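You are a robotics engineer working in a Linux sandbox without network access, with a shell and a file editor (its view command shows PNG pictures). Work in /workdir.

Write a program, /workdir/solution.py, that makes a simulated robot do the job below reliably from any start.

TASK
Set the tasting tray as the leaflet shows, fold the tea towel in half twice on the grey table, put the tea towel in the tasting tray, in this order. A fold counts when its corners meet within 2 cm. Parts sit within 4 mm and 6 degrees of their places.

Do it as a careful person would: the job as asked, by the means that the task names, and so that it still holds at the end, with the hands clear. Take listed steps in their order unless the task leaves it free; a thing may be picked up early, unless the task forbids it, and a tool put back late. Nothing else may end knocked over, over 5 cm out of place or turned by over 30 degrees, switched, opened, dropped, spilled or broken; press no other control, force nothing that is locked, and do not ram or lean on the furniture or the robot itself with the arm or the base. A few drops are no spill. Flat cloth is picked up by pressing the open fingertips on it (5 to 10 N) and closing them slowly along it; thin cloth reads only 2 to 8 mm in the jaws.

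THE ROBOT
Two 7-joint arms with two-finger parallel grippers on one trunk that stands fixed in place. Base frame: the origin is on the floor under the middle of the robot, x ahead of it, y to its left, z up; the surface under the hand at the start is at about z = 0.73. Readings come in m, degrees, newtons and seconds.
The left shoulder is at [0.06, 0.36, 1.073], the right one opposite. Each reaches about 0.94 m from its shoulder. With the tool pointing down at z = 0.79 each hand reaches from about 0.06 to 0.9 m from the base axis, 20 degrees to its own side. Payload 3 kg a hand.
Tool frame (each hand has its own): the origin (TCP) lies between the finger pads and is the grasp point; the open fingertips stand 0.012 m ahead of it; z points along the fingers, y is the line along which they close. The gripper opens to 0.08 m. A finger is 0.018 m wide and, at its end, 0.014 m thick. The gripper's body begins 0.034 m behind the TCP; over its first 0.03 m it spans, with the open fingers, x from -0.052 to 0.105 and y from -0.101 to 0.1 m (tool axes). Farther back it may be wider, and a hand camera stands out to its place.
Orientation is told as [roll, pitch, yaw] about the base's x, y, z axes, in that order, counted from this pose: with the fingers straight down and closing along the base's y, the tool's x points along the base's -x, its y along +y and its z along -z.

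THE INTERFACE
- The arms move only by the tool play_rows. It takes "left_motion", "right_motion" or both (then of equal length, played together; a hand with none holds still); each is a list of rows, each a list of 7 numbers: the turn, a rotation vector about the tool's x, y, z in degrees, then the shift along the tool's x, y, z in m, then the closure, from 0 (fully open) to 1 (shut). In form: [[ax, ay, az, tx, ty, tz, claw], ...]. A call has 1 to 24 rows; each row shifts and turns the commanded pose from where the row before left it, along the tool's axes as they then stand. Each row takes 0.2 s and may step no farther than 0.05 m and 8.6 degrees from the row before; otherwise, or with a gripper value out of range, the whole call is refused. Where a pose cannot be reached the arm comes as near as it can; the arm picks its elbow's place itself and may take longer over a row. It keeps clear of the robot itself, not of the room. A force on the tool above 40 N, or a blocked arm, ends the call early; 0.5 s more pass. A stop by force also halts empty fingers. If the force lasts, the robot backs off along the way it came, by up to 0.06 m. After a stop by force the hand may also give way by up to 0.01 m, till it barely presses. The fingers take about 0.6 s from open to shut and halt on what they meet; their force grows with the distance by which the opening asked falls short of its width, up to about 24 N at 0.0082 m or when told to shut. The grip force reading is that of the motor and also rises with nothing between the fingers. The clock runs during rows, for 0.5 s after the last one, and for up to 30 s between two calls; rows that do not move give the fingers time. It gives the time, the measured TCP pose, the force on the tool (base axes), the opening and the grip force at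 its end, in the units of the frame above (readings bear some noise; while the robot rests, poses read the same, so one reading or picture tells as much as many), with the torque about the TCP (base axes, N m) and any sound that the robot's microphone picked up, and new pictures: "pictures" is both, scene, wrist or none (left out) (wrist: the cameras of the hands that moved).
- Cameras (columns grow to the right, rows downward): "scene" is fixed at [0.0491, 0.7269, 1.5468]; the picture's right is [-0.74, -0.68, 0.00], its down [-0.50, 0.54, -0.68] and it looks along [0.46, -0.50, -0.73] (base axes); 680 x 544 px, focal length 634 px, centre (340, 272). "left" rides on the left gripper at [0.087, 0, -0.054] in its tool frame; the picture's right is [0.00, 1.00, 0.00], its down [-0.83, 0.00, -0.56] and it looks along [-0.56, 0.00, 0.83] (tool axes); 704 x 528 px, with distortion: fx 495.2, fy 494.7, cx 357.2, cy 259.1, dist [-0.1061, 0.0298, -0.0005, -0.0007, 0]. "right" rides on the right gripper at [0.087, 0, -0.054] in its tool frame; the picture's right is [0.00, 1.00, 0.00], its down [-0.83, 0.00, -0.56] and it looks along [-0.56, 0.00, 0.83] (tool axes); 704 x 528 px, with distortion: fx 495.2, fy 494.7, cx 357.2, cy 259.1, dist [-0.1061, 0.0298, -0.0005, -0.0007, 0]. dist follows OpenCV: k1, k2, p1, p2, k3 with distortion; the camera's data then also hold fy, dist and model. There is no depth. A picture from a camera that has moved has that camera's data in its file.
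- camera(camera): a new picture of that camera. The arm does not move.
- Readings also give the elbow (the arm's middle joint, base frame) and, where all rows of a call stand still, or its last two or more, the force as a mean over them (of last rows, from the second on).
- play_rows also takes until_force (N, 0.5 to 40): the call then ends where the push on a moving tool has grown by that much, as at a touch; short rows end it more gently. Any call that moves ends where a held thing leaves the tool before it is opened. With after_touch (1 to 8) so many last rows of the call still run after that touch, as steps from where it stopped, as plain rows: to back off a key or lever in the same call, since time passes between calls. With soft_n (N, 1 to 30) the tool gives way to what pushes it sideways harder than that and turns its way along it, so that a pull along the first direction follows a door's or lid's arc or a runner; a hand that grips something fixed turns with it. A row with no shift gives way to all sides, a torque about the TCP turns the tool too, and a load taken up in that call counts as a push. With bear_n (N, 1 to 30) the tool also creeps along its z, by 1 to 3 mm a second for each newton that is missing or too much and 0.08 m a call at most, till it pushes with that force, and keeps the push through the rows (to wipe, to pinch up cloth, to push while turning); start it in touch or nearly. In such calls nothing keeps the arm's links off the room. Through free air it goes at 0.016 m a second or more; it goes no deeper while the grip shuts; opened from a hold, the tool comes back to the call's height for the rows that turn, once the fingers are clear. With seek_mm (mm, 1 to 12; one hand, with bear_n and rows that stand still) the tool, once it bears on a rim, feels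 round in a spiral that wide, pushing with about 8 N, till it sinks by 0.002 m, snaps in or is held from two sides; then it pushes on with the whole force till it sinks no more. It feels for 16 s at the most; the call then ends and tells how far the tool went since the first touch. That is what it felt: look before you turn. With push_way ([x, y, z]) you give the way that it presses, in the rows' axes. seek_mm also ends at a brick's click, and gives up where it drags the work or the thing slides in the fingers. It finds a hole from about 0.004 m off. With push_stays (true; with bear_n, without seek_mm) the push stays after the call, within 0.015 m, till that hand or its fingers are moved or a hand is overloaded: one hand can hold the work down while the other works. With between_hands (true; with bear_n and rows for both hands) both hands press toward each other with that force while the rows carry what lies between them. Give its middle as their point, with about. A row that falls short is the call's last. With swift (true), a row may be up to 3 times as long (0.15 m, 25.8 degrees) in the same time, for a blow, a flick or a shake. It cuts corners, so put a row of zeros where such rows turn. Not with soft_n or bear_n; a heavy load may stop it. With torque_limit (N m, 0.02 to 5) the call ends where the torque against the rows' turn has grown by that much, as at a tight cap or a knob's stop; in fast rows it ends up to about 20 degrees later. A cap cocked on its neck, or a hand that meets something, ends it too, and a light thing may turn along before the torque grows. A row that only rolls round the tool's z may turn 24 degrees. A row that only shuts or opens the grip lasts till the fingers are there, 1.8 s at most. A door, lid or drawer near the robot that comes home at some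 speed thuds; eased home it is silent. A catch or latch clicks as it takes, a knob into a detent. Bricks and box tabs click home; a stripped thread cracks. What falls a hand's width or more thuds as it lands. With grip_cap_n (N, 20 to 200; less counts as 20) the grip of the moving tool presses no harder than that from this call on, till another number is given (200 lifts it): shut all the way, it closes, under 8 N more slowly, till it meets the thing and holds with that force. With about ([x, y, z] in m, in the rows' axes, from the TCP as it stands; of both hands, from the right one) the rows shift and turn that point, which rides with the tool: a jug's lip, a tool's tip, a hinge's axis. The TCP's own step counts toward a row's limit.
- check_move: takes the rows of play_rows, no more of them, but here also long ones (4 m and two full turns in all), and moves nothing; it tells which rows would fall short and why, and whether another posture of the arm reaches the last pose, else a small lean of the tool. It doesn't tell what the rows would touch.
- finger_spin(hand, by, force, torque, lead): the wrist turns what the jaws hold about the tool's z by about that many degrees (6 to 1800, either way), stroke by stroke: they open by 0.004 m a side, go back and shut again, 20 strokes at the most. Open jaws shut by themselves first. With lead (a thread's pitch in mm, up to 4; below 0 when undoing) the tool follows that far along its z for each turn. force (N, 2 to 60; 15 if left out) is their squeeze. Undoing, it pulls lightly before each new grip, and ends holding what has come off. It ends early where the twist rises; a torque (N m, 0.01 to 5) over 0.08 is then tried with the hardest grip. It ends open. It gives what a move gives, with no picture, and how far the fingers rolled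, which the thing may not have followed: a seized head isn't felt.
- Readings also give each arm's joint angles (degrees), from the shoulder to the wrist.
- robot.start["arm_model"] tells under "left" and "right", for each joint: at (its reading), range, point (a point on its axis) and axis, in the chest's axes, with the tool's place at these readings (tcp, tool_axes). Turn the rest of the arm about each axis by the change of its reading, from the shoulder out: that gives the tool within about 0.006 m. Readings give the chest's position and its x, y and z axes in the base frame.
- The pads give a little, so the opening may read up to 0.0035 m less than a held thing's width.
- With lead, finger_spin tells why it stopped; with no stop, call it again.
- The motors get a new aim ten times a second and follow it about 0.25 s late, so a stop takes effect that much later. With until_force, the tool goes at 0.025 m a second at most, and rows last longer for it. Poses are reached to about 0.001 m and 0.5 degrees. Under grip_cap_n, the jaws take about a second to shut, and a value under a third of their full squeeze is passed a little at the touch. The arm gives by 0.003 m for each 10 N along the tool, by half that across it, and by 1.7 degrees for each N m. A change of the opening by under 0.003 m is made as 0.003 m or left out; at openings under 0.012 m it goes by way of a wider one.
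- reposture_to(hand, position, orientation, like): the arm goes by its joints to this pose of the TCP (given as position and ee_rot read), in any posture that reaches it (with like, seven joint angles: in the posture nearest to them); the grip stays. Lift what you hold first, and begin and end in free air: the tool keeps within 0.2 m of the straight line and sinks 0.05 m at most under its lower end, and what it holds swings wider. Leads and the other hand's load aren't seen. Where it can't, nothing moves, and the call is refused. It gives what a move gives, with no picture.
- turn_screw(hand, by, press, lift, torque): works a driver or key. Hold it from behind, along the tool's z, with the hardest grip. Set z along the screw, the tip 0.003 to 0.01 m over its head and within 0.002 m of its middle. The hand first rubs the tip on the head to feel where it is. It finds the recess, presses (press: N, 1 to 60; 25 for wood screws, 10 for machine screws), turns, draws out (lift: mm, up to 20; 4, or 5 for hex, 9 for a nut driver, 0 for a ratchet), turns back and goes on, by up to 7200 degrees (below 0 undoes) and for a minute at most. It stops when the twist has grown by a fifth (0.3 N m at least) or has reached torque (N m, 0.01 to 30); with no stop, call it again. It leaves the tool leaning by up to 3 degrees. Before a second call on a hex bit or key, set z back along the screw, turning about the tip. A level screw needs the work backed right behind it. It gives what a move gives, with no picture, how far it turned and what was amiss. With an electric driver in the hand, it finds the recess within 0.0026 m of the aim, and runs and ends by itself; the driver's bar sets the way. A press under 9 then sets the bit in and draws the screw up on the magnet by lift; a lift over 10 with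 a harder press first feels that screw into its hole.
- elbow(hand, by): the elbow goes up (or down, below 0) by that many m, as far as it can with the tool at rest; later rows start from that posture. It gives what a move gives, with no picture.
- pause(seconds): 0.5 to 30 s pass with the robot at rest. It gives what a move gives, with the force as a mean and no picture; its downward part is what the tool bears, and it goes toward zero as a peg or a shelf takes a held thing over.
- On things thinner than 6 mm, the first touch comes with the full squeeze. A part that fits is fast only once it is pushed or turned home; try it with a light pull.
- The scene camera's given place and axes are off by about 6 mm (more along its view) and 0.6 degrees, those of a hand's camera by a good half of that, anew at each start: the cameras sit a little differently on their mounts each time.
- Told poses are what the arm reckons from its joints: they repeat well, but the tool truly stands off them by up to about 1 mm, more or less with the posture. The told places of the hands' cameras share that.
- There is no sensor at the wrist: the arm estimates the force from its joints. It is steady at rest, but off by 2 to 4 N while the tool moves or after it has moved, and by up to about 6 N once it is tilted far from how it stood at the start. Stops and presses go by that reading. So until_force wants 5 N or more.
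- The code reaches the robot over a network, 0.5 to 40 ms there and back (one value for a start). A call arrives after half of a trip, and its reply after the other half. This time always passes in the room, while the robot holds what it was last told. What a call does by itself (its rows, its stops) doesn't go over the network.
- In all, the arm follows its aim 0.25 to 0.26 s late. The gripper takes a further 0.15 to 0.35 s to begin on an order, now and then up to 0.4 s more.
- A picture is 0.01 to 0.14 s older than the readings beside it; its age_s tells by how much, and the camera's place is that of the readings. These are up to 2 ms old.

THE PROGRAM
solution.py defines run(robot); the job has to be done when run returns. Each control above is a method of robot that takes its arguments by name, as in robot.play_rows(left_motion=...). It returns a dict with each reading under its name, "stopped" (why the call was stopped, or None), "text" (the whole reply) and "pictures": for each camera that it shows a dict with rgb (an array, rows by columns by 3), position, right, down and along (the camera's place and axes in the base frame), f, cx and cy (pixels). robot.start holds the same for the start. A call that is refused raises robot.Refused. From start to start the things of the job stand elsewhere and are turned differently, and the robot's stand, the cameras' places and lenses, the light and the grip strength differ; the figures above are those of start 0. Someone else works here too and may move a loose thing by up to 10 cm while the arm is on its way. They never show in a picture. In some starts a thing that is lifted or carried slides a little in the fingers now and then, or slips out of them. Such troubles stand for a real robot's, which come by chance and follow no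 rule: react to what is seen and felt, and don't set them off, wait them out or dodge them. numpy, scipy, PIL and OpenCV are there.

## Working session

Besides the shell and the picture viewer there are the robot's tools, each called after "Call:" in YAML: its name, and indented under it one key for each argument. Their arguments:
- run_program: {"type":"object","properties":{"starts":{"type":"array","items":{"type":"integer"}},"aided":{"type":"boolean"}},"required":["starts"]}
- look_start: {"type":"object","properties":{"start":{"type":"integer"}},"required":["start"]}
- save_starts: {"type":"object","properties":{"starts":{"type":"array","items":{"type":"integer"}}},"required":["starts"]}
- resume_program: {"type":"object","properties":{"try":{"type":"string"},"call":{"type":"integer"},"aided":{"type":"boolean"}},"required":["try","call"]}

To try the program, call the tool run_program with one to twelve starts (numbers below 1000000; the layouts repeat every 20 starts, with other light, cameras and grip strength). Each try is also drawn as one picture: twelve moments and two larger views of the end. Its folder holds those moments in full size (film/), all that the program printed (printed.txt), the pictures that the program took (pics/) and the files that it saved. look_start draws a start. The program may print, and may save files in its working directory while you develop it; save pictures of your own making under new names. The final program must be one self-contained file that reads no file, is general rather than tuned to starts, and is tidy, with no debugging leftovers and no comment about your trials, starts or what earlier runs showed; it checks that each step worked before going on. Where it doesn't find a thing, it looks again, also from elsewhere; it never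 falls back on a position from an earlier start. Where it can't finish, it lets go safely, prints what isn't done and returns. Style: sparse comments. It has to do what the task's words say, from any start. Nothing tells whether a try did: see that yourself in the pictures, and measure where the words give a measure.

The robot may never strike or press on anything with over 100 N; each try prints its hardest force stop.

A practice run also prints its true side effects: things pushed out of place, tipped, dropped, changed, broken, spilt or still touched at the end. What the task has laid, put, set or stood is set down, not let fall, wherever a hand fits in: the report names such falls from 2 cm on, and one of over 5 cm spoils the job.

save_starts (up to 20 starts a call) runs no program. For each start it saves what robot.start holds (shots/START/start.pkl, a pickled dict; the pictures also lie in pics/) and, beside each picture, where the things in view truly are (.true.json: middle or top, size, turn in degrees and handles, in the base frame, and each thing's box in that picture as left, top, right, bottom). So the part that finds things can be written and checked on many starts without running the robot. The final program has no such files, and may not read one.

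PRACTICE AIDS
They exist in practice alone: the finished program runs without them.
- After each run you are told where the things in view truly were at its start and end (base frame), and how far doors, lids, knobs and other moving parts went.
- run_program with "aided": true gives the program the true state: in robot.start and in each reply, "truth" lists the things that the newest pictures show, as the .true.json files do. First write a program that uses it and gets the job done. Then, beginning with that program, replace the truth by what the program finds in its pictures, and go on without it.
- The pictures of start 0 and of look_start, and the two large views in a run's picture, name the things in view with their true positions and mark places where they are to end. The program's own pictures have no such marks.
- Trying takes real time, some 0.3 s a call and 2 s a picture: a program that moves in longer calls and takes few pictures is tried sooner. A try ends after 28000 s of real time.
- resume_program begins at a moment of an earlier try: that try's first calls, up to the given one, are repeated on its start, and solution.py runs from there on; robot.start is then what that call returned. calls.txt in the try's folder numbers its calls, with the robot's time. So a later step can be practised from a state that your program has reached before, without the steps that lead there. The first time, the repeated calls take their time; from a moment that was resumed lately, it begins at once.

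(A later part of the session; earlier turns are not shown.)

View /workdir/view/a.png

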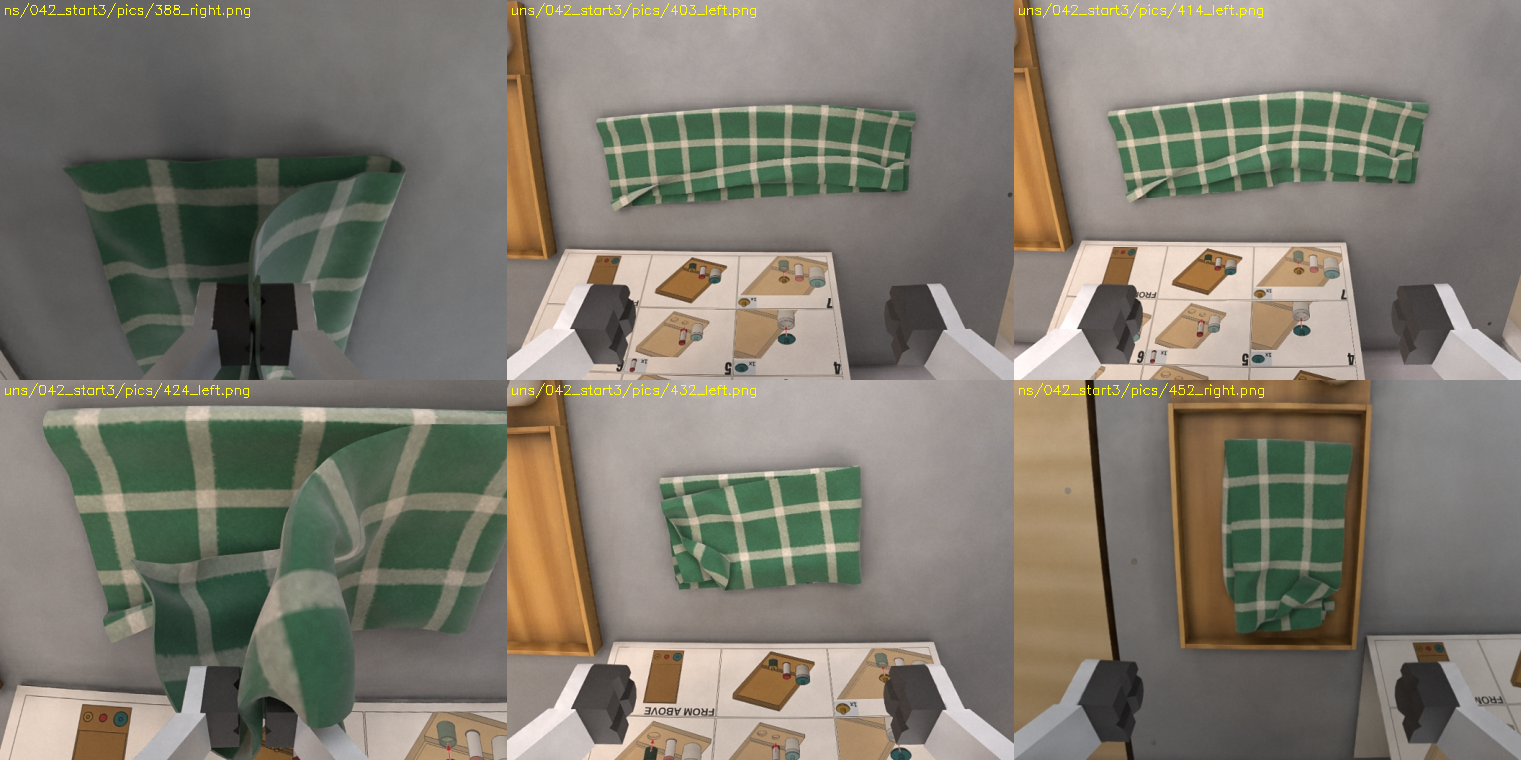

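```bash
cd /workdir; ls; wc -l src/*.py; cat src/60_towel.py
```

```text
__pycache__
bak
dev
mk
pics
rs
runs
shots
solution.py
src
start0
view
   75 src/00_head.py
  147 src/10_view.py
  261 src/20_parts.py
  275 src/30_arms.py
  360 src/40_tray.py
  139 src/50_cloth.py
  399 src/60_towel.py
 1656 total

# ---------------------------------------------------------------- folding the towel

FACING = {"left": -90.0, "right": 90.0}
OUTWARD = {"left": np.array([0.0, 1.0]), "right": np.array([0.0, -1.0])}


def sides(corners):
    """Lengths of the left, far, right and near side."""
    return np.linalg.norm(np.roll(corners, -1, 0) - corners, axis=1)


class TowelFolder:
    def __init__(self, bench):
        self.bench, self.arms = bench, bench.arms
        self.folds = 0
        self.spreads = 0
        self.strokes = 0
        self.tips_tried = 0
        self.place = bench.tray.spot(0.13, 0.5)
        self.home = min((np.array([self.near + x + SHORT / 2, self.right + y + LONG / 2])
                         for x in np.arange(0.03, 0.11, 0.015) for y in np.arange(0.1, 0.25, 0.035)), key=self.effort)

    # The free part of the table: from its near edge to the leaflet, and leftwards from the tray.
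    @property
    def near(self):
        edge = self.bench.near_edge
        return edge[0] + edge[1] * (self.right + 0.3) if edge else self.bench.tray.row[0] - 0.09

    @property
    def far(self):
        feet = [self.bench.leaflet_x(self.right + y) for y in (0.05, 0.45)] if self.bench.leaflet else []
        return min(feet + [self.near + 0.42])

    @property
    def right(self):
        return max(self.bench.tray.spot(ahead, 0.105)[1] for ahead in (-0.04, 0.32))

    @property
    def lane(self):
        return float(np.clip(0.52, self.near + 0.15, self.far - 0.17))

    def posture(self, hand, point, yaw, level=False):
        """(cost, axes) with the least lean that the arm needs here; level keeps both fingertips equally high."""
        body = hand_points(0.05)
        body = body[body[:, 2] < -0.03]
        best = (np.inf, None)
        for lean in range(0, 41 if level else 76, 5):
            if lean / 40 > best[0]:
                break
            for bearing in ((90, -90) if level else range(0, 360, 30)) if lean else (0,):
                axes = Rotation.from_rotvec(np.radians(lean) * np.r_[way(yaw + bearing), 0]).as_matrix() @ tool(yaw)
                effort = strain(hand, point, axes)
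                cost = lean / (15 if level else 40) + effort ** 2 + 10 * max(0.0, effort - 0.7)
                if cost < best[0]:
                    points = body @ axes.T + point
                    cost += 10 * ramp(min(self.bench.room(points), points[:, 2].min() - TABLE), 0.01, -0.01)
                    best = min(best, (cost, axes), key=lambda b: b[0])
        return best

    def effort(self, middle):
        """How hard the arms find it to fold the towel with its middle here."""
        spots = [("left", -0.13, 0.205, -90, True), ("right", -0.13, -0.205, 90, True), ("left", 0.15, 0.205, -90, False),
                 ("right", 0.15, -0.205, 90, False), ("left", 0.07, -0.22, 0, False), ("right", 0.105, -0.195, 0, True)]
        return 0.1 * middle[1] + sum(self.posture(hand, at(middle + [x, y], 0.013 if level else 0.022), yaw, level)[0] ** 2
                                     for hand, x, y, yaw, level in spots)

    def yaw(self, hand):
        return heading(self.arms.axes(hand)[:, 1]) - 90

    def holding(self, hand):
        return self.arms.opening[hand] == 0 and 0.0008 < self.arms.width(hand) < 0.025

    def lead(self, paths, yaws, step=0.03):
        """Carry the towel along straight legs."""
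        poses = {hand: [] for hand in paths}
        last = {hand: self.arms.point(hand) for hand in paths}
        for goals in zip(*paths.values()):
            count = int(max(np.linalg.norm(goal - last[hand]) for hand, goal in zip(paths, goals)) / 0.2) + 1
            for hand, goal in zip(paths, goals):
                points = np.linspace(last[hand], goal, count + 1)[1:]
                poses[hand] += [(p, self.posture(hand, p, yaws[hand])[1]) for p in points]
                last[hand] = goal
        self.carry(poses, step)

    def carry(self, poses, step):
        stopped = self.arms.follow(poses, step)
        if stopped or not all(map(self.holding, poses)):
            raise Trouble(f"the towel was not carried through ({stopped})")
        if any(np.linalg.norm(self.arms.point(hand) - path[-1][0]) > 0.02 for hand, path in poses.items()):
            raise Trouble("a hand fell short with the towel")

    def press(self, hand, depth):
        """Feel down for the cloth and press on it."""
        arms = self.arms
        if not arms.move(hand, at(arms.point(hand), 0.004), step=0.004, until_force=8):
            raise Trouble("the fingers did not reach the towel")
        arms.shift([hand], -depth * UP)
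        note("   press", hand, round((arms.point(hand)[2] - TABLE) * 1e3, 1), arms.force(hand), arms.now[hand + "_ee_rot"])

    def pinch(self, grips, opening=0.05, pile=0.012, depth=0.0022, rows=3, dip=(0.0, 0.0)):
        """Pinch up the cloth with each hand at its (xy, yaw); pile is how high it may lie there."""
        arms = self.arms
        for hand, (xy, yaw) in grips.items():
            arms.opening[hand] = opening
            axes = self.posture(hand, at(xy, 0.013), yaw, True)[1]
            axes = Rotation.from_rotvec([*normal(dip), 0], degrees=True).as_matrix() @ axes
            self.bench.travel(hand, at(xy, pile + 0.05), axes, step=0.048)
            arms.move(hand, at(xy, pile + 0.018), axes, 0.02)
        for hand in grips:
            self.press(hand, depth)
        arms.grip(list(grips), 0.0, rows)
        arms.shift(list(grips), 0.02 * UP, 0.005)
        note("  pinched", [arms.width(h) for h in grips])
        if not all(map(self.holding, grips)):
            raise Trouble("the towel is not in the fingers")

    def pinch_tip(self, hand, tip):
        self.tips_tried += 1
        xy = tip.point + 0.02 * tip.inward
        turns = (0, 180) if tip.angle < 65 and self.tips_tried % 5 else (45, 135, -45, -135)
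        yaw = min((wrap(heading(tip.inward) + turn) for turn in turns),
                  key=lambda y: self.posture(hand, at(xy, 0.013), y, True)[0] + abs(y - FACING[hand] / 2) / 200)
        note("  tip", hand, (tip.point * 1e3).round(), round(tip.angle), round(yaw))
        self.pinch({hand: (xy, yaw)}, pile=0.035)

    def let_go(self, hands, onward=None):
        """Open; with onward, the fingers first stroke that way, which unrolls the held edge."""
        arms = self.arms
        arms.grip(hands, 0.04 if onward is None else 0.02)
        if onward is not None:
            arms.shift(hands, np.r_[0.04 * onward, 0.002], 0.01)
        arms.follow({h: [(p, self.posture(h, p, self.yaw(h))[1])]
                     for h in hands for p in [arms.point(h) + 0.07 * UP]}, 0.02)

    def cloth_at(self, hand, xy, distance, yaw=0.0):
        view = self.bench.look_at(hand, at(xy + 0.11 * distance * way(yaw)), distance, yaw)
        return Cloth(view, Grid.around(xy, 0.42, 0.001), self.bench.tray)

    def look(self):
        """The whole towel, with both hands clear of it."""
        bench = self.bench
        elsewhere = [bench.tray.spot(*spot) for spot in ((0.13, 0.5), (0.18, 0.05), (0.2, 0.75), (0.0, 0.3), (0.35, 0.3))]
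        for xy in [self.place] + elsewhere:
            for distance in (0.42 if self.folds == 2 else 0.52, 0.56, 0.62):
                hand, other = HANDS if xy[1] > self.right + 0.03 else HANDS[::-1]
                if dist(self.arms.point(other), PARK[other]) > 0.02:
                    bench.park(other)
                cloth = self.cloth_at(hand, xy, distance)
                if cloth.area < 0.004:
                    break
                self.place = xy = cloth.middle
                if cloth.whole or distance > 0.6:
                    return cloth
        raise Trouble("the towel was not found")

    def fetch(self, cloth):
        """Bring the towel over from the tray's side."""
        self.pinch({"right": (cloth.deepest(), 90.0)}, 0.04, 0.06)
        above = at((self.lane, self.right + 0.3), 0.45)
        self.lead({"right": [at(self.arms.point("right"), 0.45), above, at(above, 0.07)]}, FACING)
        self.let_go(["right"])
        self.place = above[:2]

    def trail(self):
        """Let the towel hang from the left hand and draw it out along the table; the tip of its tail is a corner."""
        start = np.array([self.lane, self.right + 0.1])
        end = start + [0, 0.58]
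        self.lead({"left": [at(self.arms.point("left"), 0.3), at(start + [0, 0.15], 0.6), at(start, 0.6)]}, FACING, 0.035)
        self.arms.wait(1.5)
        self.lead({"left": [at(start + [0, 0.5], 0.17), at(end, 0.04)]}, FACING, 0.025)
        self.place = start + [0, 0.35]
        for along in (0.13, 0.3):
            cloth = self.cloth_at("right", start + [0, along], 0.48, 20)
            tail = cloth.farthest(end)
            note("  tail", (tail.point * 1e3).round(), round(dist(tail.point, end), 3), spy(self))
            if cloth.area > 0.004 and tail.point[1] < start[1] + along + 0.12:
                return tail
        raise Trouble("the towel's tail was not seen")

    def draw(self, span):
        """Hang the towel between the hands, pull it straight and lay it down, drawing it towards the robot."""
        arms = self.arms
        self.lead({h: [arms.point(h) + 0.08 * UP] for h in HANDS}, {h: self.yaw(h) for h in HANDS})
        self.lead({h: [at(np.array([self.lane, self.home[1]]) + span / 2 * OUTWARD[h], 0.35)] for h in HANDS}, FACING)
        arms.shift(["left"], np.array([0, 0.56 - span, 0]), 0.005, until_force=6)
        span, self.strokes = dist(arms.point("left"), arms.point("right")), 0
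        note("  span", round(span, 3), [arms.width(h) for h in HANDS])
        span -= 0.008 + 0.3 * max(0.0, span - LONG)
        middle = max(self.home[1], self.right + 0.115 + span / 2)
        legs = ((self.far - 0.025, 0.3), (max(self.far - 0.34, self.near + 0.06), 0.02))
        self.lead({h: [at(np.array([x, middle]) + span / 2 * OUTWARD[h], z) for x, z in legs] for h in HANDS}, FACING)
        self.let_go(list(HANDS), np.array([-1.0, 0.0]))
        self.place = np.array([self.near + 0.17, middle])

    def open_out(self, cloth):
        """Take two opposite corners and lay the towel down as two triangles."""
        if self.posture("left", at(cloth.deepest(), 0.013), -90, True)[0] > 4:
            return self.fetch(cloth)
        if self.folds:
            self.pinch({"left": (cloth.deepest(), -45.0)}, 0.035, 0.04)
        else:
            self.pinch_tip("left", cloth.farthest(cloth.middle + [0.03, 0]))
        self.folds = self.spreads = 0
        for tries_left in (2, 1, 0):
            tail = self.trail()
            length = dist(tail.point, self.arms.point("left"))
            if length > (0.42 if tries_left else 0.33):
                self.pinch_tip("right", tail)
                return self.draw(length - 0.04)
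            self.bench.park("right")
            self.let_go(["left"])
            if tries_left:
                self.pinch_tip("left", tail)

    def spread(self, edge):
        """Take the ends of a long edge and lay the towel flat."""
        self.spreads += 1
        right, left = sorted(edge, key=lambda tip: tip.point[1])
        self.pinch({"left": (left.point + 0.021 * left.inward, heading(right.point - left.point)),
                    "right": (right.point + 0.021 * right.inward, heading(left.point - right.point))}, pile=0.025)
        self.draw(min(dist(left.point, right.point), LONG) - 0.06)

    def stroke(self, start, end, depth):
        """Draw the shut fingers over the cloth. Just clear of it they smooth it; pressing, they slide it."""
        arms = self.arms
        hand = "left" if start[1] > 0.05 else "right"
        yaw = min((wrap(heading(end - start) + turn) for turn in (90, -90)),
                  key=lambda y: sum(self.posture(hand, at(xy, 0.014), y)[0] for xy in (start, end)) + abs(y - FACING[hand] / 2) / 200)
        axes = max((self.posture(hand, at(xy, 0.014), yaw) for xy in (start, end)), key=lambda p: p[0])[1]
        if hand == "right":
            self.bench.park("left")
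        arms.opening[hand] = 0.0
        self.bench.travel(hand, at(start, 0.055), axes, step=0.048)
        arms.move(hand, at(start, 0.028), axes, 0.02)
        self.press(hand, depth)
        arms.shift([hand], np.r_[end - start, 0], 0.006)
        arms.shift([hand], 0.06 * UP, 0.02)

    def flip(self, targets, yaws, onward, top, layers):
        """Turn the held edge over. A target is the corner that it is to meet, the way in from there, and how far in."""
        arms = self.arms
        mode = V["rel%d" % layers]
        short = {"A": (0.05, 0.043), "D": (0.028, 0.03), "E": (0.028, 0.03)}[mode][layers - 1]
        low = {"A": (0.022, 0.028), "D": (0.022, 0.028), "E": (0.019, 0.024)}[mode][layers - 1]
        poses = {}
        for hand, (corner, inward, inset) in targets.items():
            goal = corner + inset * inward
            points = at((arms.point(hand)[:2] + goal - short * onward) / 2, top), at(goal - 0.095 * onward, 0.045 + 0.035 * layers)
            poses[hand] = [(p, self.posture(hand, p, yaws[hand])[1]) for p in points]
        self.carry(poses, 0.02)
        rec(self, "sight")
        for hand, (corner, inward, inset) in targets.items():
            cloth = Cloth(arms.look(hand), Grid.around(corner, 0.15, 0.001), self.bench.tray)
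            seen = cloth.corner(corner, -onward, inward)
            rec(self, "seen", False, hand=hand, guess=corner, seen=seen)
            if seen is None or dist(seen, corner) > 0.045:
                note("NOT SEEN", hand); seen = corner
            goal = seen + inset * inward - short * onward
            poses[hand] = [(at(goal, low), self.posture(hand, at(goal + 0.04 * onward, low), yaws[hand])[1])]
        self.carry(poses, 0.015)
        rec(self, "flipped")
        hands = list(targets)
        if mode == "A":
            return self.let_go(hands, onward)
        if mode == "D":
            for hand in hands:
                self.press(hand, 0.0005)
            rec(self, "pinned")
            for hand in hands:
                arms.opening[hand] = 0.04
            arms.shift(hands, np.r_[0.018 * onward, 0], 0.005)
            arms.shift(hands, 0.004 * UP)
        else:
            arms.grip(hands, 0.05, 3)
        rec(self, "opened")
        arms.grip(hands, 0.05) if 0 else None
        arms.shift(hands, np.r_[(0.04 if mode == "D" else 0.055) * onward, 0], 0.008)
        arms.shift(hands, 0.06 * UP, 0.02)

    def fold_along(self, corners):
        """The near edge goes onto the far edge."""
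        leftward = unit(corners[0] + corners[1] - corners[2] - corners[3])
        onward = -normal(leftward)
        inward = {"left": -leftward, "right": leftward}
        grips = {h: (near + 0.015 * (onward + inward[h]), heading(inward[h])) for h, near in zip(HANDS, corners[[0, 3]])}
        rec(self, "flat", False, corners=corners, V=V)
        self.pinch(grips, dip=-V["dip1"] * onward)
        self.folds = 1
        self.place = corners.mean(0) + 0.07 * onward
        rec(self, "held")
        targets = {"left": (corners[1], -leftward, 0.016), "right": (corners[2], leftward, 0.01)}
        self.flip(targets, {h: grip[1] for h, grip in grips.items()}, onward, 0.13, 1)

    def fold_across(self, corners):
        """The left end goes onto the right end."""
        onward = unit(corners[2] - corners[1])
        inward = -normal(onward)
        yaw = heading(onward) + 90
        self.pinch({"left": (corners[1] + V["at2"] * inward + 0.016 * onward, yaw)}, pile=0.02, dip=-V["dip2"] * onward)
        self.folds = 2
        self.place = corners[2] + SHORT / 4 * inward - LONG / 4 * onward
        rec(self, "held")
        self.flip({"left": (corners[2], inward, V["at2"])}, {"left": yaw}, onward, 0.2, 2)

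    def put_in_tray(self, corners):
        """Carry it by its open end, where the fingers keep the corners together, and lay it in lengthwise."""
        arms, tray = self.arms, self.bench.tray
        inward = unit(corners[0] + corners[1] - corners[2] - corners[3])
        xy = corners[2] + V["at3"] * normal(inward) + (V["open3"] / 2 - 0.009) * inward
        self.bench.park("left")
        self.pinch({"right": (xy, heading(inward) - 90)}, V["open3"], 0.025, 0.003, 4, -V["dip3"] * inward)
        rec(self, "held")
        self.lead({"right": [at(xy + 0.17 * inward, height) for height in (0.2, 0.29)]}, {"right": heading(inward) - 90}, 0.02)
        self.place = tray.spot(0.18, 0)
        self.lead({"right": [at(tray.spot(ahead, 0.07 - V["at3"]), height) for ahead, height in ((0.14, 0.29), (0.085, 0.21), (0.262, 0.034))]},
                  {"right": tray.yaw + 90}, 0.018)
        rec(self, "laid")
        if V["rel3"] == "P":
            self.press("right", 0.002)
            arms.grip(["right"], 0.06, 4)
        else:
            self.press("right", -0.004)
            arms.grip(["right"], 0.05, 3)
            rec(self, "opened")
            arms.shift(["right"], np.r_[0.015 * way(tray.yaw), 0], 0.006)
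        arms.shift(["right"], 0.06 * UP, 0.02)

    def begin_folding(self, cloth, corners):
        """The flat towel is folded once it lies in easy reach with its corners down."""
        middle = corners.mean(0)
        curls = [np.linalg.norm(cloth.outline - corner, axis=1).min() for corner in corners]
        k = int(np.argmax(curls))
        note("  flat", np.round(curls, 3), ((middle - self.home) * 1e3).round(), round(self.effort(middle), 2), round(self.effort(self.home), 2))
        if corners[:, 0].min() < self.near + 0.005 or self.effort(middle) > 1.3 * self.effort(self.home) + 1:
            grasp = middle + 0.11 * unit(self.home - middle)
            self.stroke(grasp, grasp + self.home - middle, 0.0005)
            self.place = self.home
        elif curls[k] > 0.009:
            inward = unit(unit(corners[k - 1] - corners[k]) + unit(corners[k - 3] - corners[k]))
            self.stroke(corners[k] + 0.06 * inward, corners[k] - 0.015 * inward, -0.002)
        else:
            self.fold_along(corners)
        self.strokes += 1

    def is_rectangle(self, cloth, corners, width, length, slack, ragged):
        turn = heading(corners[0] + corners[1] - corners[2] - corners[3]) - 90
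        return (cloth.whole and abs(turn) < 20 and cloth.raggedness(corners) < ragged
                and np.abs(sides(corners) - [width, length] * 2).max() < slack)

    def step(self):
        """Look, and do what the towel's shape calls for; returns whether it lies folded in the tray."""
        cloth = self.look()
        corners = cloth.corners()
        note("LOOK", self.folds, "area %.4f" % cloth.area, cloth.whole, (sides(corners) * 1e3).round(), "rag %.0f" % (cloth.raggedness(corners) * 1e3), spy(self, False), (corners * 1e3).round().astype(int).tolist())
        rec(self, "look", False, corners=corners, folds=self.folds, area=cloth.area, rag=cloth.raggedness(corners))
        if self.folds == 2 and self.bench.tray.gap(cloth.middle) < -0.05:
            return True
        if self.folds == 2 and self.is_rectangle(cloth, corners, SHORT / 2, LONG / 2, 0.05, 0.04):
            self.put_in_tray(corners)
        elif self.folds == 1 and self.is_rectangle(cloth, corners, SHORT / 2, LONG, 0.03, 0.03):
            self.fold_across(corners)
        elif self.is_rectangle(cloth, corners, SHORT, LONG, 0.016, 0.026) and self.strokes < 7:
            self.folds = 0
            self.begin_folding(cloth, corners)
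        elif not self.folds and self.spreads < 3 and cloth.long_edge():
            self.spread(cloth.long_edge())
        else:
            self.open_out(cloth)
        return False

    def recover(self):
        """Lower what is held onto the table and get the hands clear."""
        arms = self.arms
        held = [hand for hand in HANDS if self.holding(hand)]
        for hand in held:
            xy = arms.point(hand)[:2]
            if len(held) == 1 and arms.point(hand)[2] > TABLE + 0.1:
                xy = np.array([self.lane, np.clip(xy[1], self.right + 0.2, self.right + 0.55)])
                arms.move(hand, np.r_[xy, arms.point(hand)[2]], self.posture(hand, np.r_[xy, arms.point(hand)[2]], FACING[hand])[1])
            self.place = xy
        if held:
            arms.follow({h: [(p, self.posture(h, p, self.yaw(h))[1])] for h in held
                         for p in [at(arms.point(h), min(arms.point(h)[2] - TABLE, 0.06))]}, 0.03)
        low = [hand for hand in HANDS if arms.point(hand)[2] < TABLE + 0.1]
        if low:
            self.let_go(low)
        for hand in HANDS:
            arms.untangle(hand)

    def run(self):
        for _ in range(40):
            try:
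                if self.step():
                    return
            except Trouble as trouble:
                note("TROUBLE", trouble)
                self.recover()
        raise Trouble("the towel could not be folded")
```

```bash
cd /workdir; cat src/50_cloth.py; cat dev/dbg.py; cat dev/r2.py; cat dev/x1.py; cat rs mk
```

```text
# ---------------------------------------------------------------- seeing the towel

LONG, SHORT = 0.44, 0.29


def normal(v):
    return np.array([-v[1], v[0]])


def disc(radius):
    return cv2.getStructuringElement(cv2.MORPH_ELLIPSE, (2 * radius + 1,) * 2)


@dataclass
class Tip:
    point: np.ndarray
    inward: np.ndarray
    angle: float


class Cloth:
    """The towel's outline on a level plane, as one picture shows it."""

    def __init__(self, view, grid, tray, height=0.003):
        self.grid = grid
        rgb, valid = view.chart(grid, height)
        r, b = hues(blur(rgb, 1.0))
        grey = valid & (is_grey(r, b) > 0.5) & (rgb.mean(2) > 35)
        r, b = (v - (np.median(v[grey]) if grey.sum() > 2000 else 0) for v in (r, b))
        green = (-(r + b) / 2).astype(np.float32)
        local = tray.local(grid.points())
        allowed = valid & ~((local[..., 0] < 0.045) & (local[..., 1] < 0.125)) & (rgb.max(2) > 14)
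        deep = allowed & (green > 0.15) & (r < -0.12) & (b < -0.05)
        deep = cv2.morphologyEx(deep.astype(np.uint8), cv2.MORPH_OPEN, disc(2))
        beside = cv2.dilate(deep, disc(12))
        bare = grey & (beside == 0) & (np.abs(green) < 0.05)
        green -= cv2.blur(green * bare, (81, 81)) / (cv2.blur(bare.astype(np.float32), (81, 81)) + 0.01)
        # The pale stripes are only a little greener than the table.
        pale = allowed & (green > np.maximum(0.038, 0.45 * cv2.dilate(green * deep, disc(2)))) & (r < 0.05)
        mask = cv2.morphologyEx(pale.astype(np.uint8) & beside, cv2.MORPH_OPEN, disc(1))
        mask = cv2.morphologyEx(mask, cv2.MORPH_CLOSE, disc(7))
        contours = cv2.findContours(mask, cv2.RETR_EXTERNAL, cv2.CHAIN_APPROX_NONE)[0]
        contour = max(contours, key=cv2.contourArea, default=np.zeros((1, 1, 2), np.int32))
        self.mask = cv2.drawContours(np.zeros_like(mask), [contour], 0, 1, -1)
        self.area = self.mask.sum() * grid.cell ** 2
        self.middle = grid.xy(ndimage.center_of_mass(self.mask))
        self.outline = ndimage.gaussian_filter1d(grid.xy(contour[:, 0, ::-1]), 1.5, axis=0, mode="wrap")
        self.seen = grid.read(cv2.erode(np.pad(valid[1:-1, 1:-1], 1).astype(np.uint8), disc(3)), self.outline) > 0.5
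        self.whole = self.seen.mean() > 0.985
        a, c = slopes(blur(np.log(rgb[..., 0] + 8), 1.0))
        weave = (a + 1j * c) ** 4 / (a * a + c * c + 1e-6) ** 1.5 * cv2.erode(self.mask, disc(3))
        self.weave = [blur(v, 9) for v in (weave.real, weave.imag, np.abs(weave))]

    def covers(self, xy):
        return self.grid.read(self.mask, np.asarray(xy)) > 0.5

    def tips(self):
        """The outline's convex corners."""
        points = self.outline
        before, after = (np.roll(points, n, 0) - points for n in (28, -28))
        before, after = (v / (np.linalg.norm(v, axis=1)[:, None] + 1e-9) for v in (before, after))
        angle = np.degrees(np.arccos(np.clip((before * after).sum(1), -1, 1)))
        angle[~self.covers(points + 0.006 * (before + after)) | ~self.seen] = 180
        sharp = (angle < 130) & (angle == ndimage.minimum_filter1d(angle, 61, mode="wrap"))
        return [Tip(points[k], unit(before[k] + after[k]), angle[k]) for k in np.nonzero(sharp)[0]]

    def farthest(self, origin):
        """The outline's tip that lies farthest from this point."""
        point = self.outline[np.linalg.norm(self.outline - origin[:2], axis=1).argmax()]
        near = block((-0.05, 0.05), (-0.05, 0.05), (0, 0), 0.003)[:, :2]
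        near = near[np.linalg.norm(near, axis=1) < 0.05]
        inside = self.covers(point + near)
        return Tip(point, unit(near[inside].sum(0)), 360 * inside.mean())

    def deepest(self):
        return self.grid.xy(np.unravel_index(cv2.distanceTransform(self.mask, cv2.DIST_L2, 3).argmax(), self.mask.shape))

    def checks(self, points):
        """The way that the checks run at these points, as a fourfold angle in complex form."""
        real, imag, total = (self.grid.read(v, points) for v in self.weave)
        return (real + 1j * imag) / (total + 1e-3)

    def long_edge(self):
        """The two ends of a long edge that lies on top, across the table; there the checks keep their way."""
        best = (0.5, None)
        for corner, end in permutations(self.tips(), 2):
            along = unit(end.point - corner.point)
            side = np.sign(corner.inward @ normal(along)) * normal(along)
            if (70 < corner.angle < 122 and 0.4 < corner.inward @ along < 0.9 and end.inward @ along < -0.3
                    and abs(along[1]) > 0.6 and 0.8 * LONG < dist(corner.point, end.point) < 1.06 * LONG):
                ways = self.checks(corner.point + 0.028 * side + np.arange(0.04, 0.27, 0.01)[:, None] * along)
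                first = ways[:5].mean()
                score = (ways[11:].mean() * first.conjugate()).real / (abs(first) + 0.1) + 0.15 * side[0] * along[1] ** 8
                note("   edge", (corner.point * 1e3).round(), (end.point * 1e3).round(), round(score, 2))
                best = max(best, (score, (corner, end)), key=lambda e: e[0])
        return best[1]

    def side(self, start, end):
        """The outline near the start of this side, as a line (point, direction)."""
        along = unit(end - start)
        run, off = (self.outline - start) @ along, (self.outline - start) @ normal(along)
        step = np.roll(self.outline, 5, 0) - np.roll(self.outline, -5, 0)
        near = (run > 0.012) & (run < 0.08) & (np.abs(off) < 0.03) & self.seen
        near &= np.abs(step @ along) > 2 * np.abs(step @ normal(along))
        if near.sum() < 15:
            return None
        middle = np.median(self.outline[near], axis=0)
        if np.ptp(run[near]) < 0.04:
            return middle, along
        line = cv2.fitLine((self.outline[near] * 1e3).astype(np.float32), cv2.DIST_L1, 0, 0.01, 0.01).ravel()
        return line[2:] / 1e3, line[:2].astype(float)

    def corner(self, guess, first, second):
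        """Where the two sides meet that run from about here in these directions, or None."""
        for _ in range(2):
            lines = [self.side(guess, guess + direction) for direction in (first, second)]
            if not all(lines) or abs(lines[0][1] @ normal(lines[1][1])) < 0.5:
                return None
            (p, u), (q, v) = lines
            guess = p + u * ((q - p) @ normal(v)) / (u @ normal(v))
        return guess

    def corners(self):
        """Near left, far left, far right and near right, taking the outline for a rectangle."""
        box = cv2.boxPoints(cv2.minAreaRect((self.outline * 1e3).astype(np.float32))).astype(float) / 1e3
        middle = box.mean(0)
        box = sorted(box, key=lambda p: -heading(p - middle))
        box = [self.outline[((self.outline - middle) @ (unit(box[k] - box[k - 1]) + unit(box[k] - box[k - 3]))).argmax()]
               for k in range(4)]
        fitted = [self.corner(box[k], box[k - 1] - box[k], box[k - 3] - box[k]) for k in range(4)]
        return np.array([rough if fine is None else fine for rough, fine in zip(box, fitted)])

    def raggedness(self, corners):
        """How far the outline and the figure of these corners part."""
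        figure = np.concatenate([np.linspace(corners[k - 1], corners[k], 150) for k in range(4)])
        gaps = np.linalg.norm(figure[:, None] - self.outline[::2], axis=2)
        return float(max(gaps.min(0).max(), gaps.min(1).max()))



import time as _time, pickle as _pickle
_log = open("log.txt", "w", buffering=1)
_trace = open("trace.txt", "w", buffering=1)
_t0 = _time.time()
_n = [0, 0.0]
np.set_printoptions(suppress=True, linewidth=200, legacy="1.25")
def note(*a):
    print("%4.0f %4.0f #%d" % (_time.time() - _t0, _n[1], _n[0]), *a, file=_log)
class Traced:
    def __init__(self, robot):
        self._r = robot; self.start = robot.start; self.Refused = robot.Refused; self.truth = {}
        self._see(robot.start)
        try: _pickle.dump(Arms(robot).lens, open("lens.pkl", "wb"))
        except Exception: pass
    def _see(self, r):
        for t in r.get("truth") or []:
            if "centre" in t or t["name"] not in self.truth: self.truth[t["name"]] = t
    def __getattr__(self, name):
        f = getattr(self._r, name)
        def g(**k):
            r = f(**k); _n[0] += 1; self.last = r; _n[1] = r.get("time", _n[1]); self._see(r)
            s = "#%d %.1f %s " % (_n[0], _n[1], name)
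            for h in ("left", "right"):
                if h + "_motion" in k:
                    m = np.array(k[h + "_motion"])
                    s += "%s[%d %s c%.2f] p%s r%s f%s w%.4f g%.0f " % (h[0].upper(), len(m), (m[:, 3:6].sum(0) * 1e3).round(1), m[-1, 6], np.array(r[h + "_position"]), np.array(r[h + "_ee_rot"]), np.array(r[h + "_contact_force"]), r[h + "_gripper_width"], r[h + "_grip_force"])
            s += str({a: b for a, b in k.items() if "motion" not in a and a != "pictures"}) + " " + str(r.get("stopped") or "")
            extra = [l for l in r.get("text", "").splitlines() if l.strip() and not l.startswith(("left_", "right_", "time", "chest", "stopped", "right joints", "left joints"))]
            print(s, *([] if name == "camera" else extra), file=_trace)
            return r
        return g
TRUE = dict(zip([p.name for p in LEAFLET_ORDER], ['tasting cup', 'infuser basket', 'cup lid', 'sand timer', 'leaf caddy', 'caddy lid']))
def spy(folder, shot=True):
    robot = folder.arms.robot
    if not robot.truth: return ""
    if shot: robot.camera(camera="scene")
    t = robot.truth.get("tea towel")
    if not t or "own_corners" not in t: return "?"
    c = np.array(t["own_corners"])
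    return "T%s o%.2f S%d/%d" % (str((c * 1e3 - [0, 0, 730]).round().astype(int).tolist()).replace(" ", ""), t["lies_open"], round(max(np.linalg.norm(p - q) for p in c for q in c) * 1e3), round(max(dist(p, q) for p in c for q in c) * 1e3))
import json as _json
_data = open("data.txt", "w", buffering=1)
V = {}
def rec(folder, tag, shot=True, **k):
    robot = folder.arms.robot
    if shot and robot.truth: robot.camera(camera="scene")
    t = robot.truth.get("tea towel") or {}
    A = folder.arms
    d = dict(tag=tag, n=_n[0], t=_n[1], T=t.get("own_corners"), top=t.get("top_z"), **{h: A.point(h).tolist() + A.now[h + "_ee_rot"] + [A.width(h)] for h in HANDS}, **k)
    print(_json.dumps(d, default=lambda a: np.asarray(a).tolist()), file=_data)
def draw_variants(rng):
    for k, o in CHOICES.items(): V[k] = o[rng.integers(len(o))]
def run(robot):
    bench = Bench(Traced(robot))
    try:
        bench.park("left")
        bench.calibrate_right()
        setter = TraySetter(bench)
        setter.survey(CUP)
        bench.calibrate_left()
        setter.run()
        _pickle.dump((bench.tray.row, bench.tray.yaw, bench.near_edge, bench.leaflet, bench.arms.mount, _n[0]), open("state.pkl", "wb"))
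        f = TowelFolder(bench); t0 = _n[1]; done = 0
        note("TRAYDONE", bench.near_edge, bench.leaflet, f.home - [f.near, f.right])
        rng = np.random.default_rng(int(abs(bench.tray.row[0]) * 1e7) % 100000); draw_variants(rng)
        while _n[1] - t0 < BUDGET and done < CYCLES:
            try:
                if f.folds == 0: draw_variants(rng)
                if f.step():
                    done += 1; note("CYCLE", done)
                    if done < CYCLES: f.fetch(f.look())
            except Trouble as t:
                note("TROUBLE", t); f.recover()
    except Trouble as t:
        note("GAVE UP", t)
def run(robot):
    b = restore(robot, RUN)
    f = TowelFolder(b)
    draw_variants(np.random.default_rng(0))
    for _ in range(STEPS):
        try:
            if f.step(): break
        except Trouble as t:
            note("TROUBLE", t); f.recover()
#!/bin/bash
# rs RUN STEPS [extra python]: build a towel-only resume program
cd /workdir; echo "RUN='$1'; STEPS=$2; $3" > /tmp/cfg.py; ./mk dev/dbg.py dev/states.py dev/x1.py /tmp/cfg.py
#!/bin/bash
# usage: ./mk [extra files]  -> solution.py ; lib.py holds the sources without extras
cd /workdir; cat src/*.py > dev/lib.py; cat src/*.py "$@" > solution.py; python3 -m py_compile solution.py
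```

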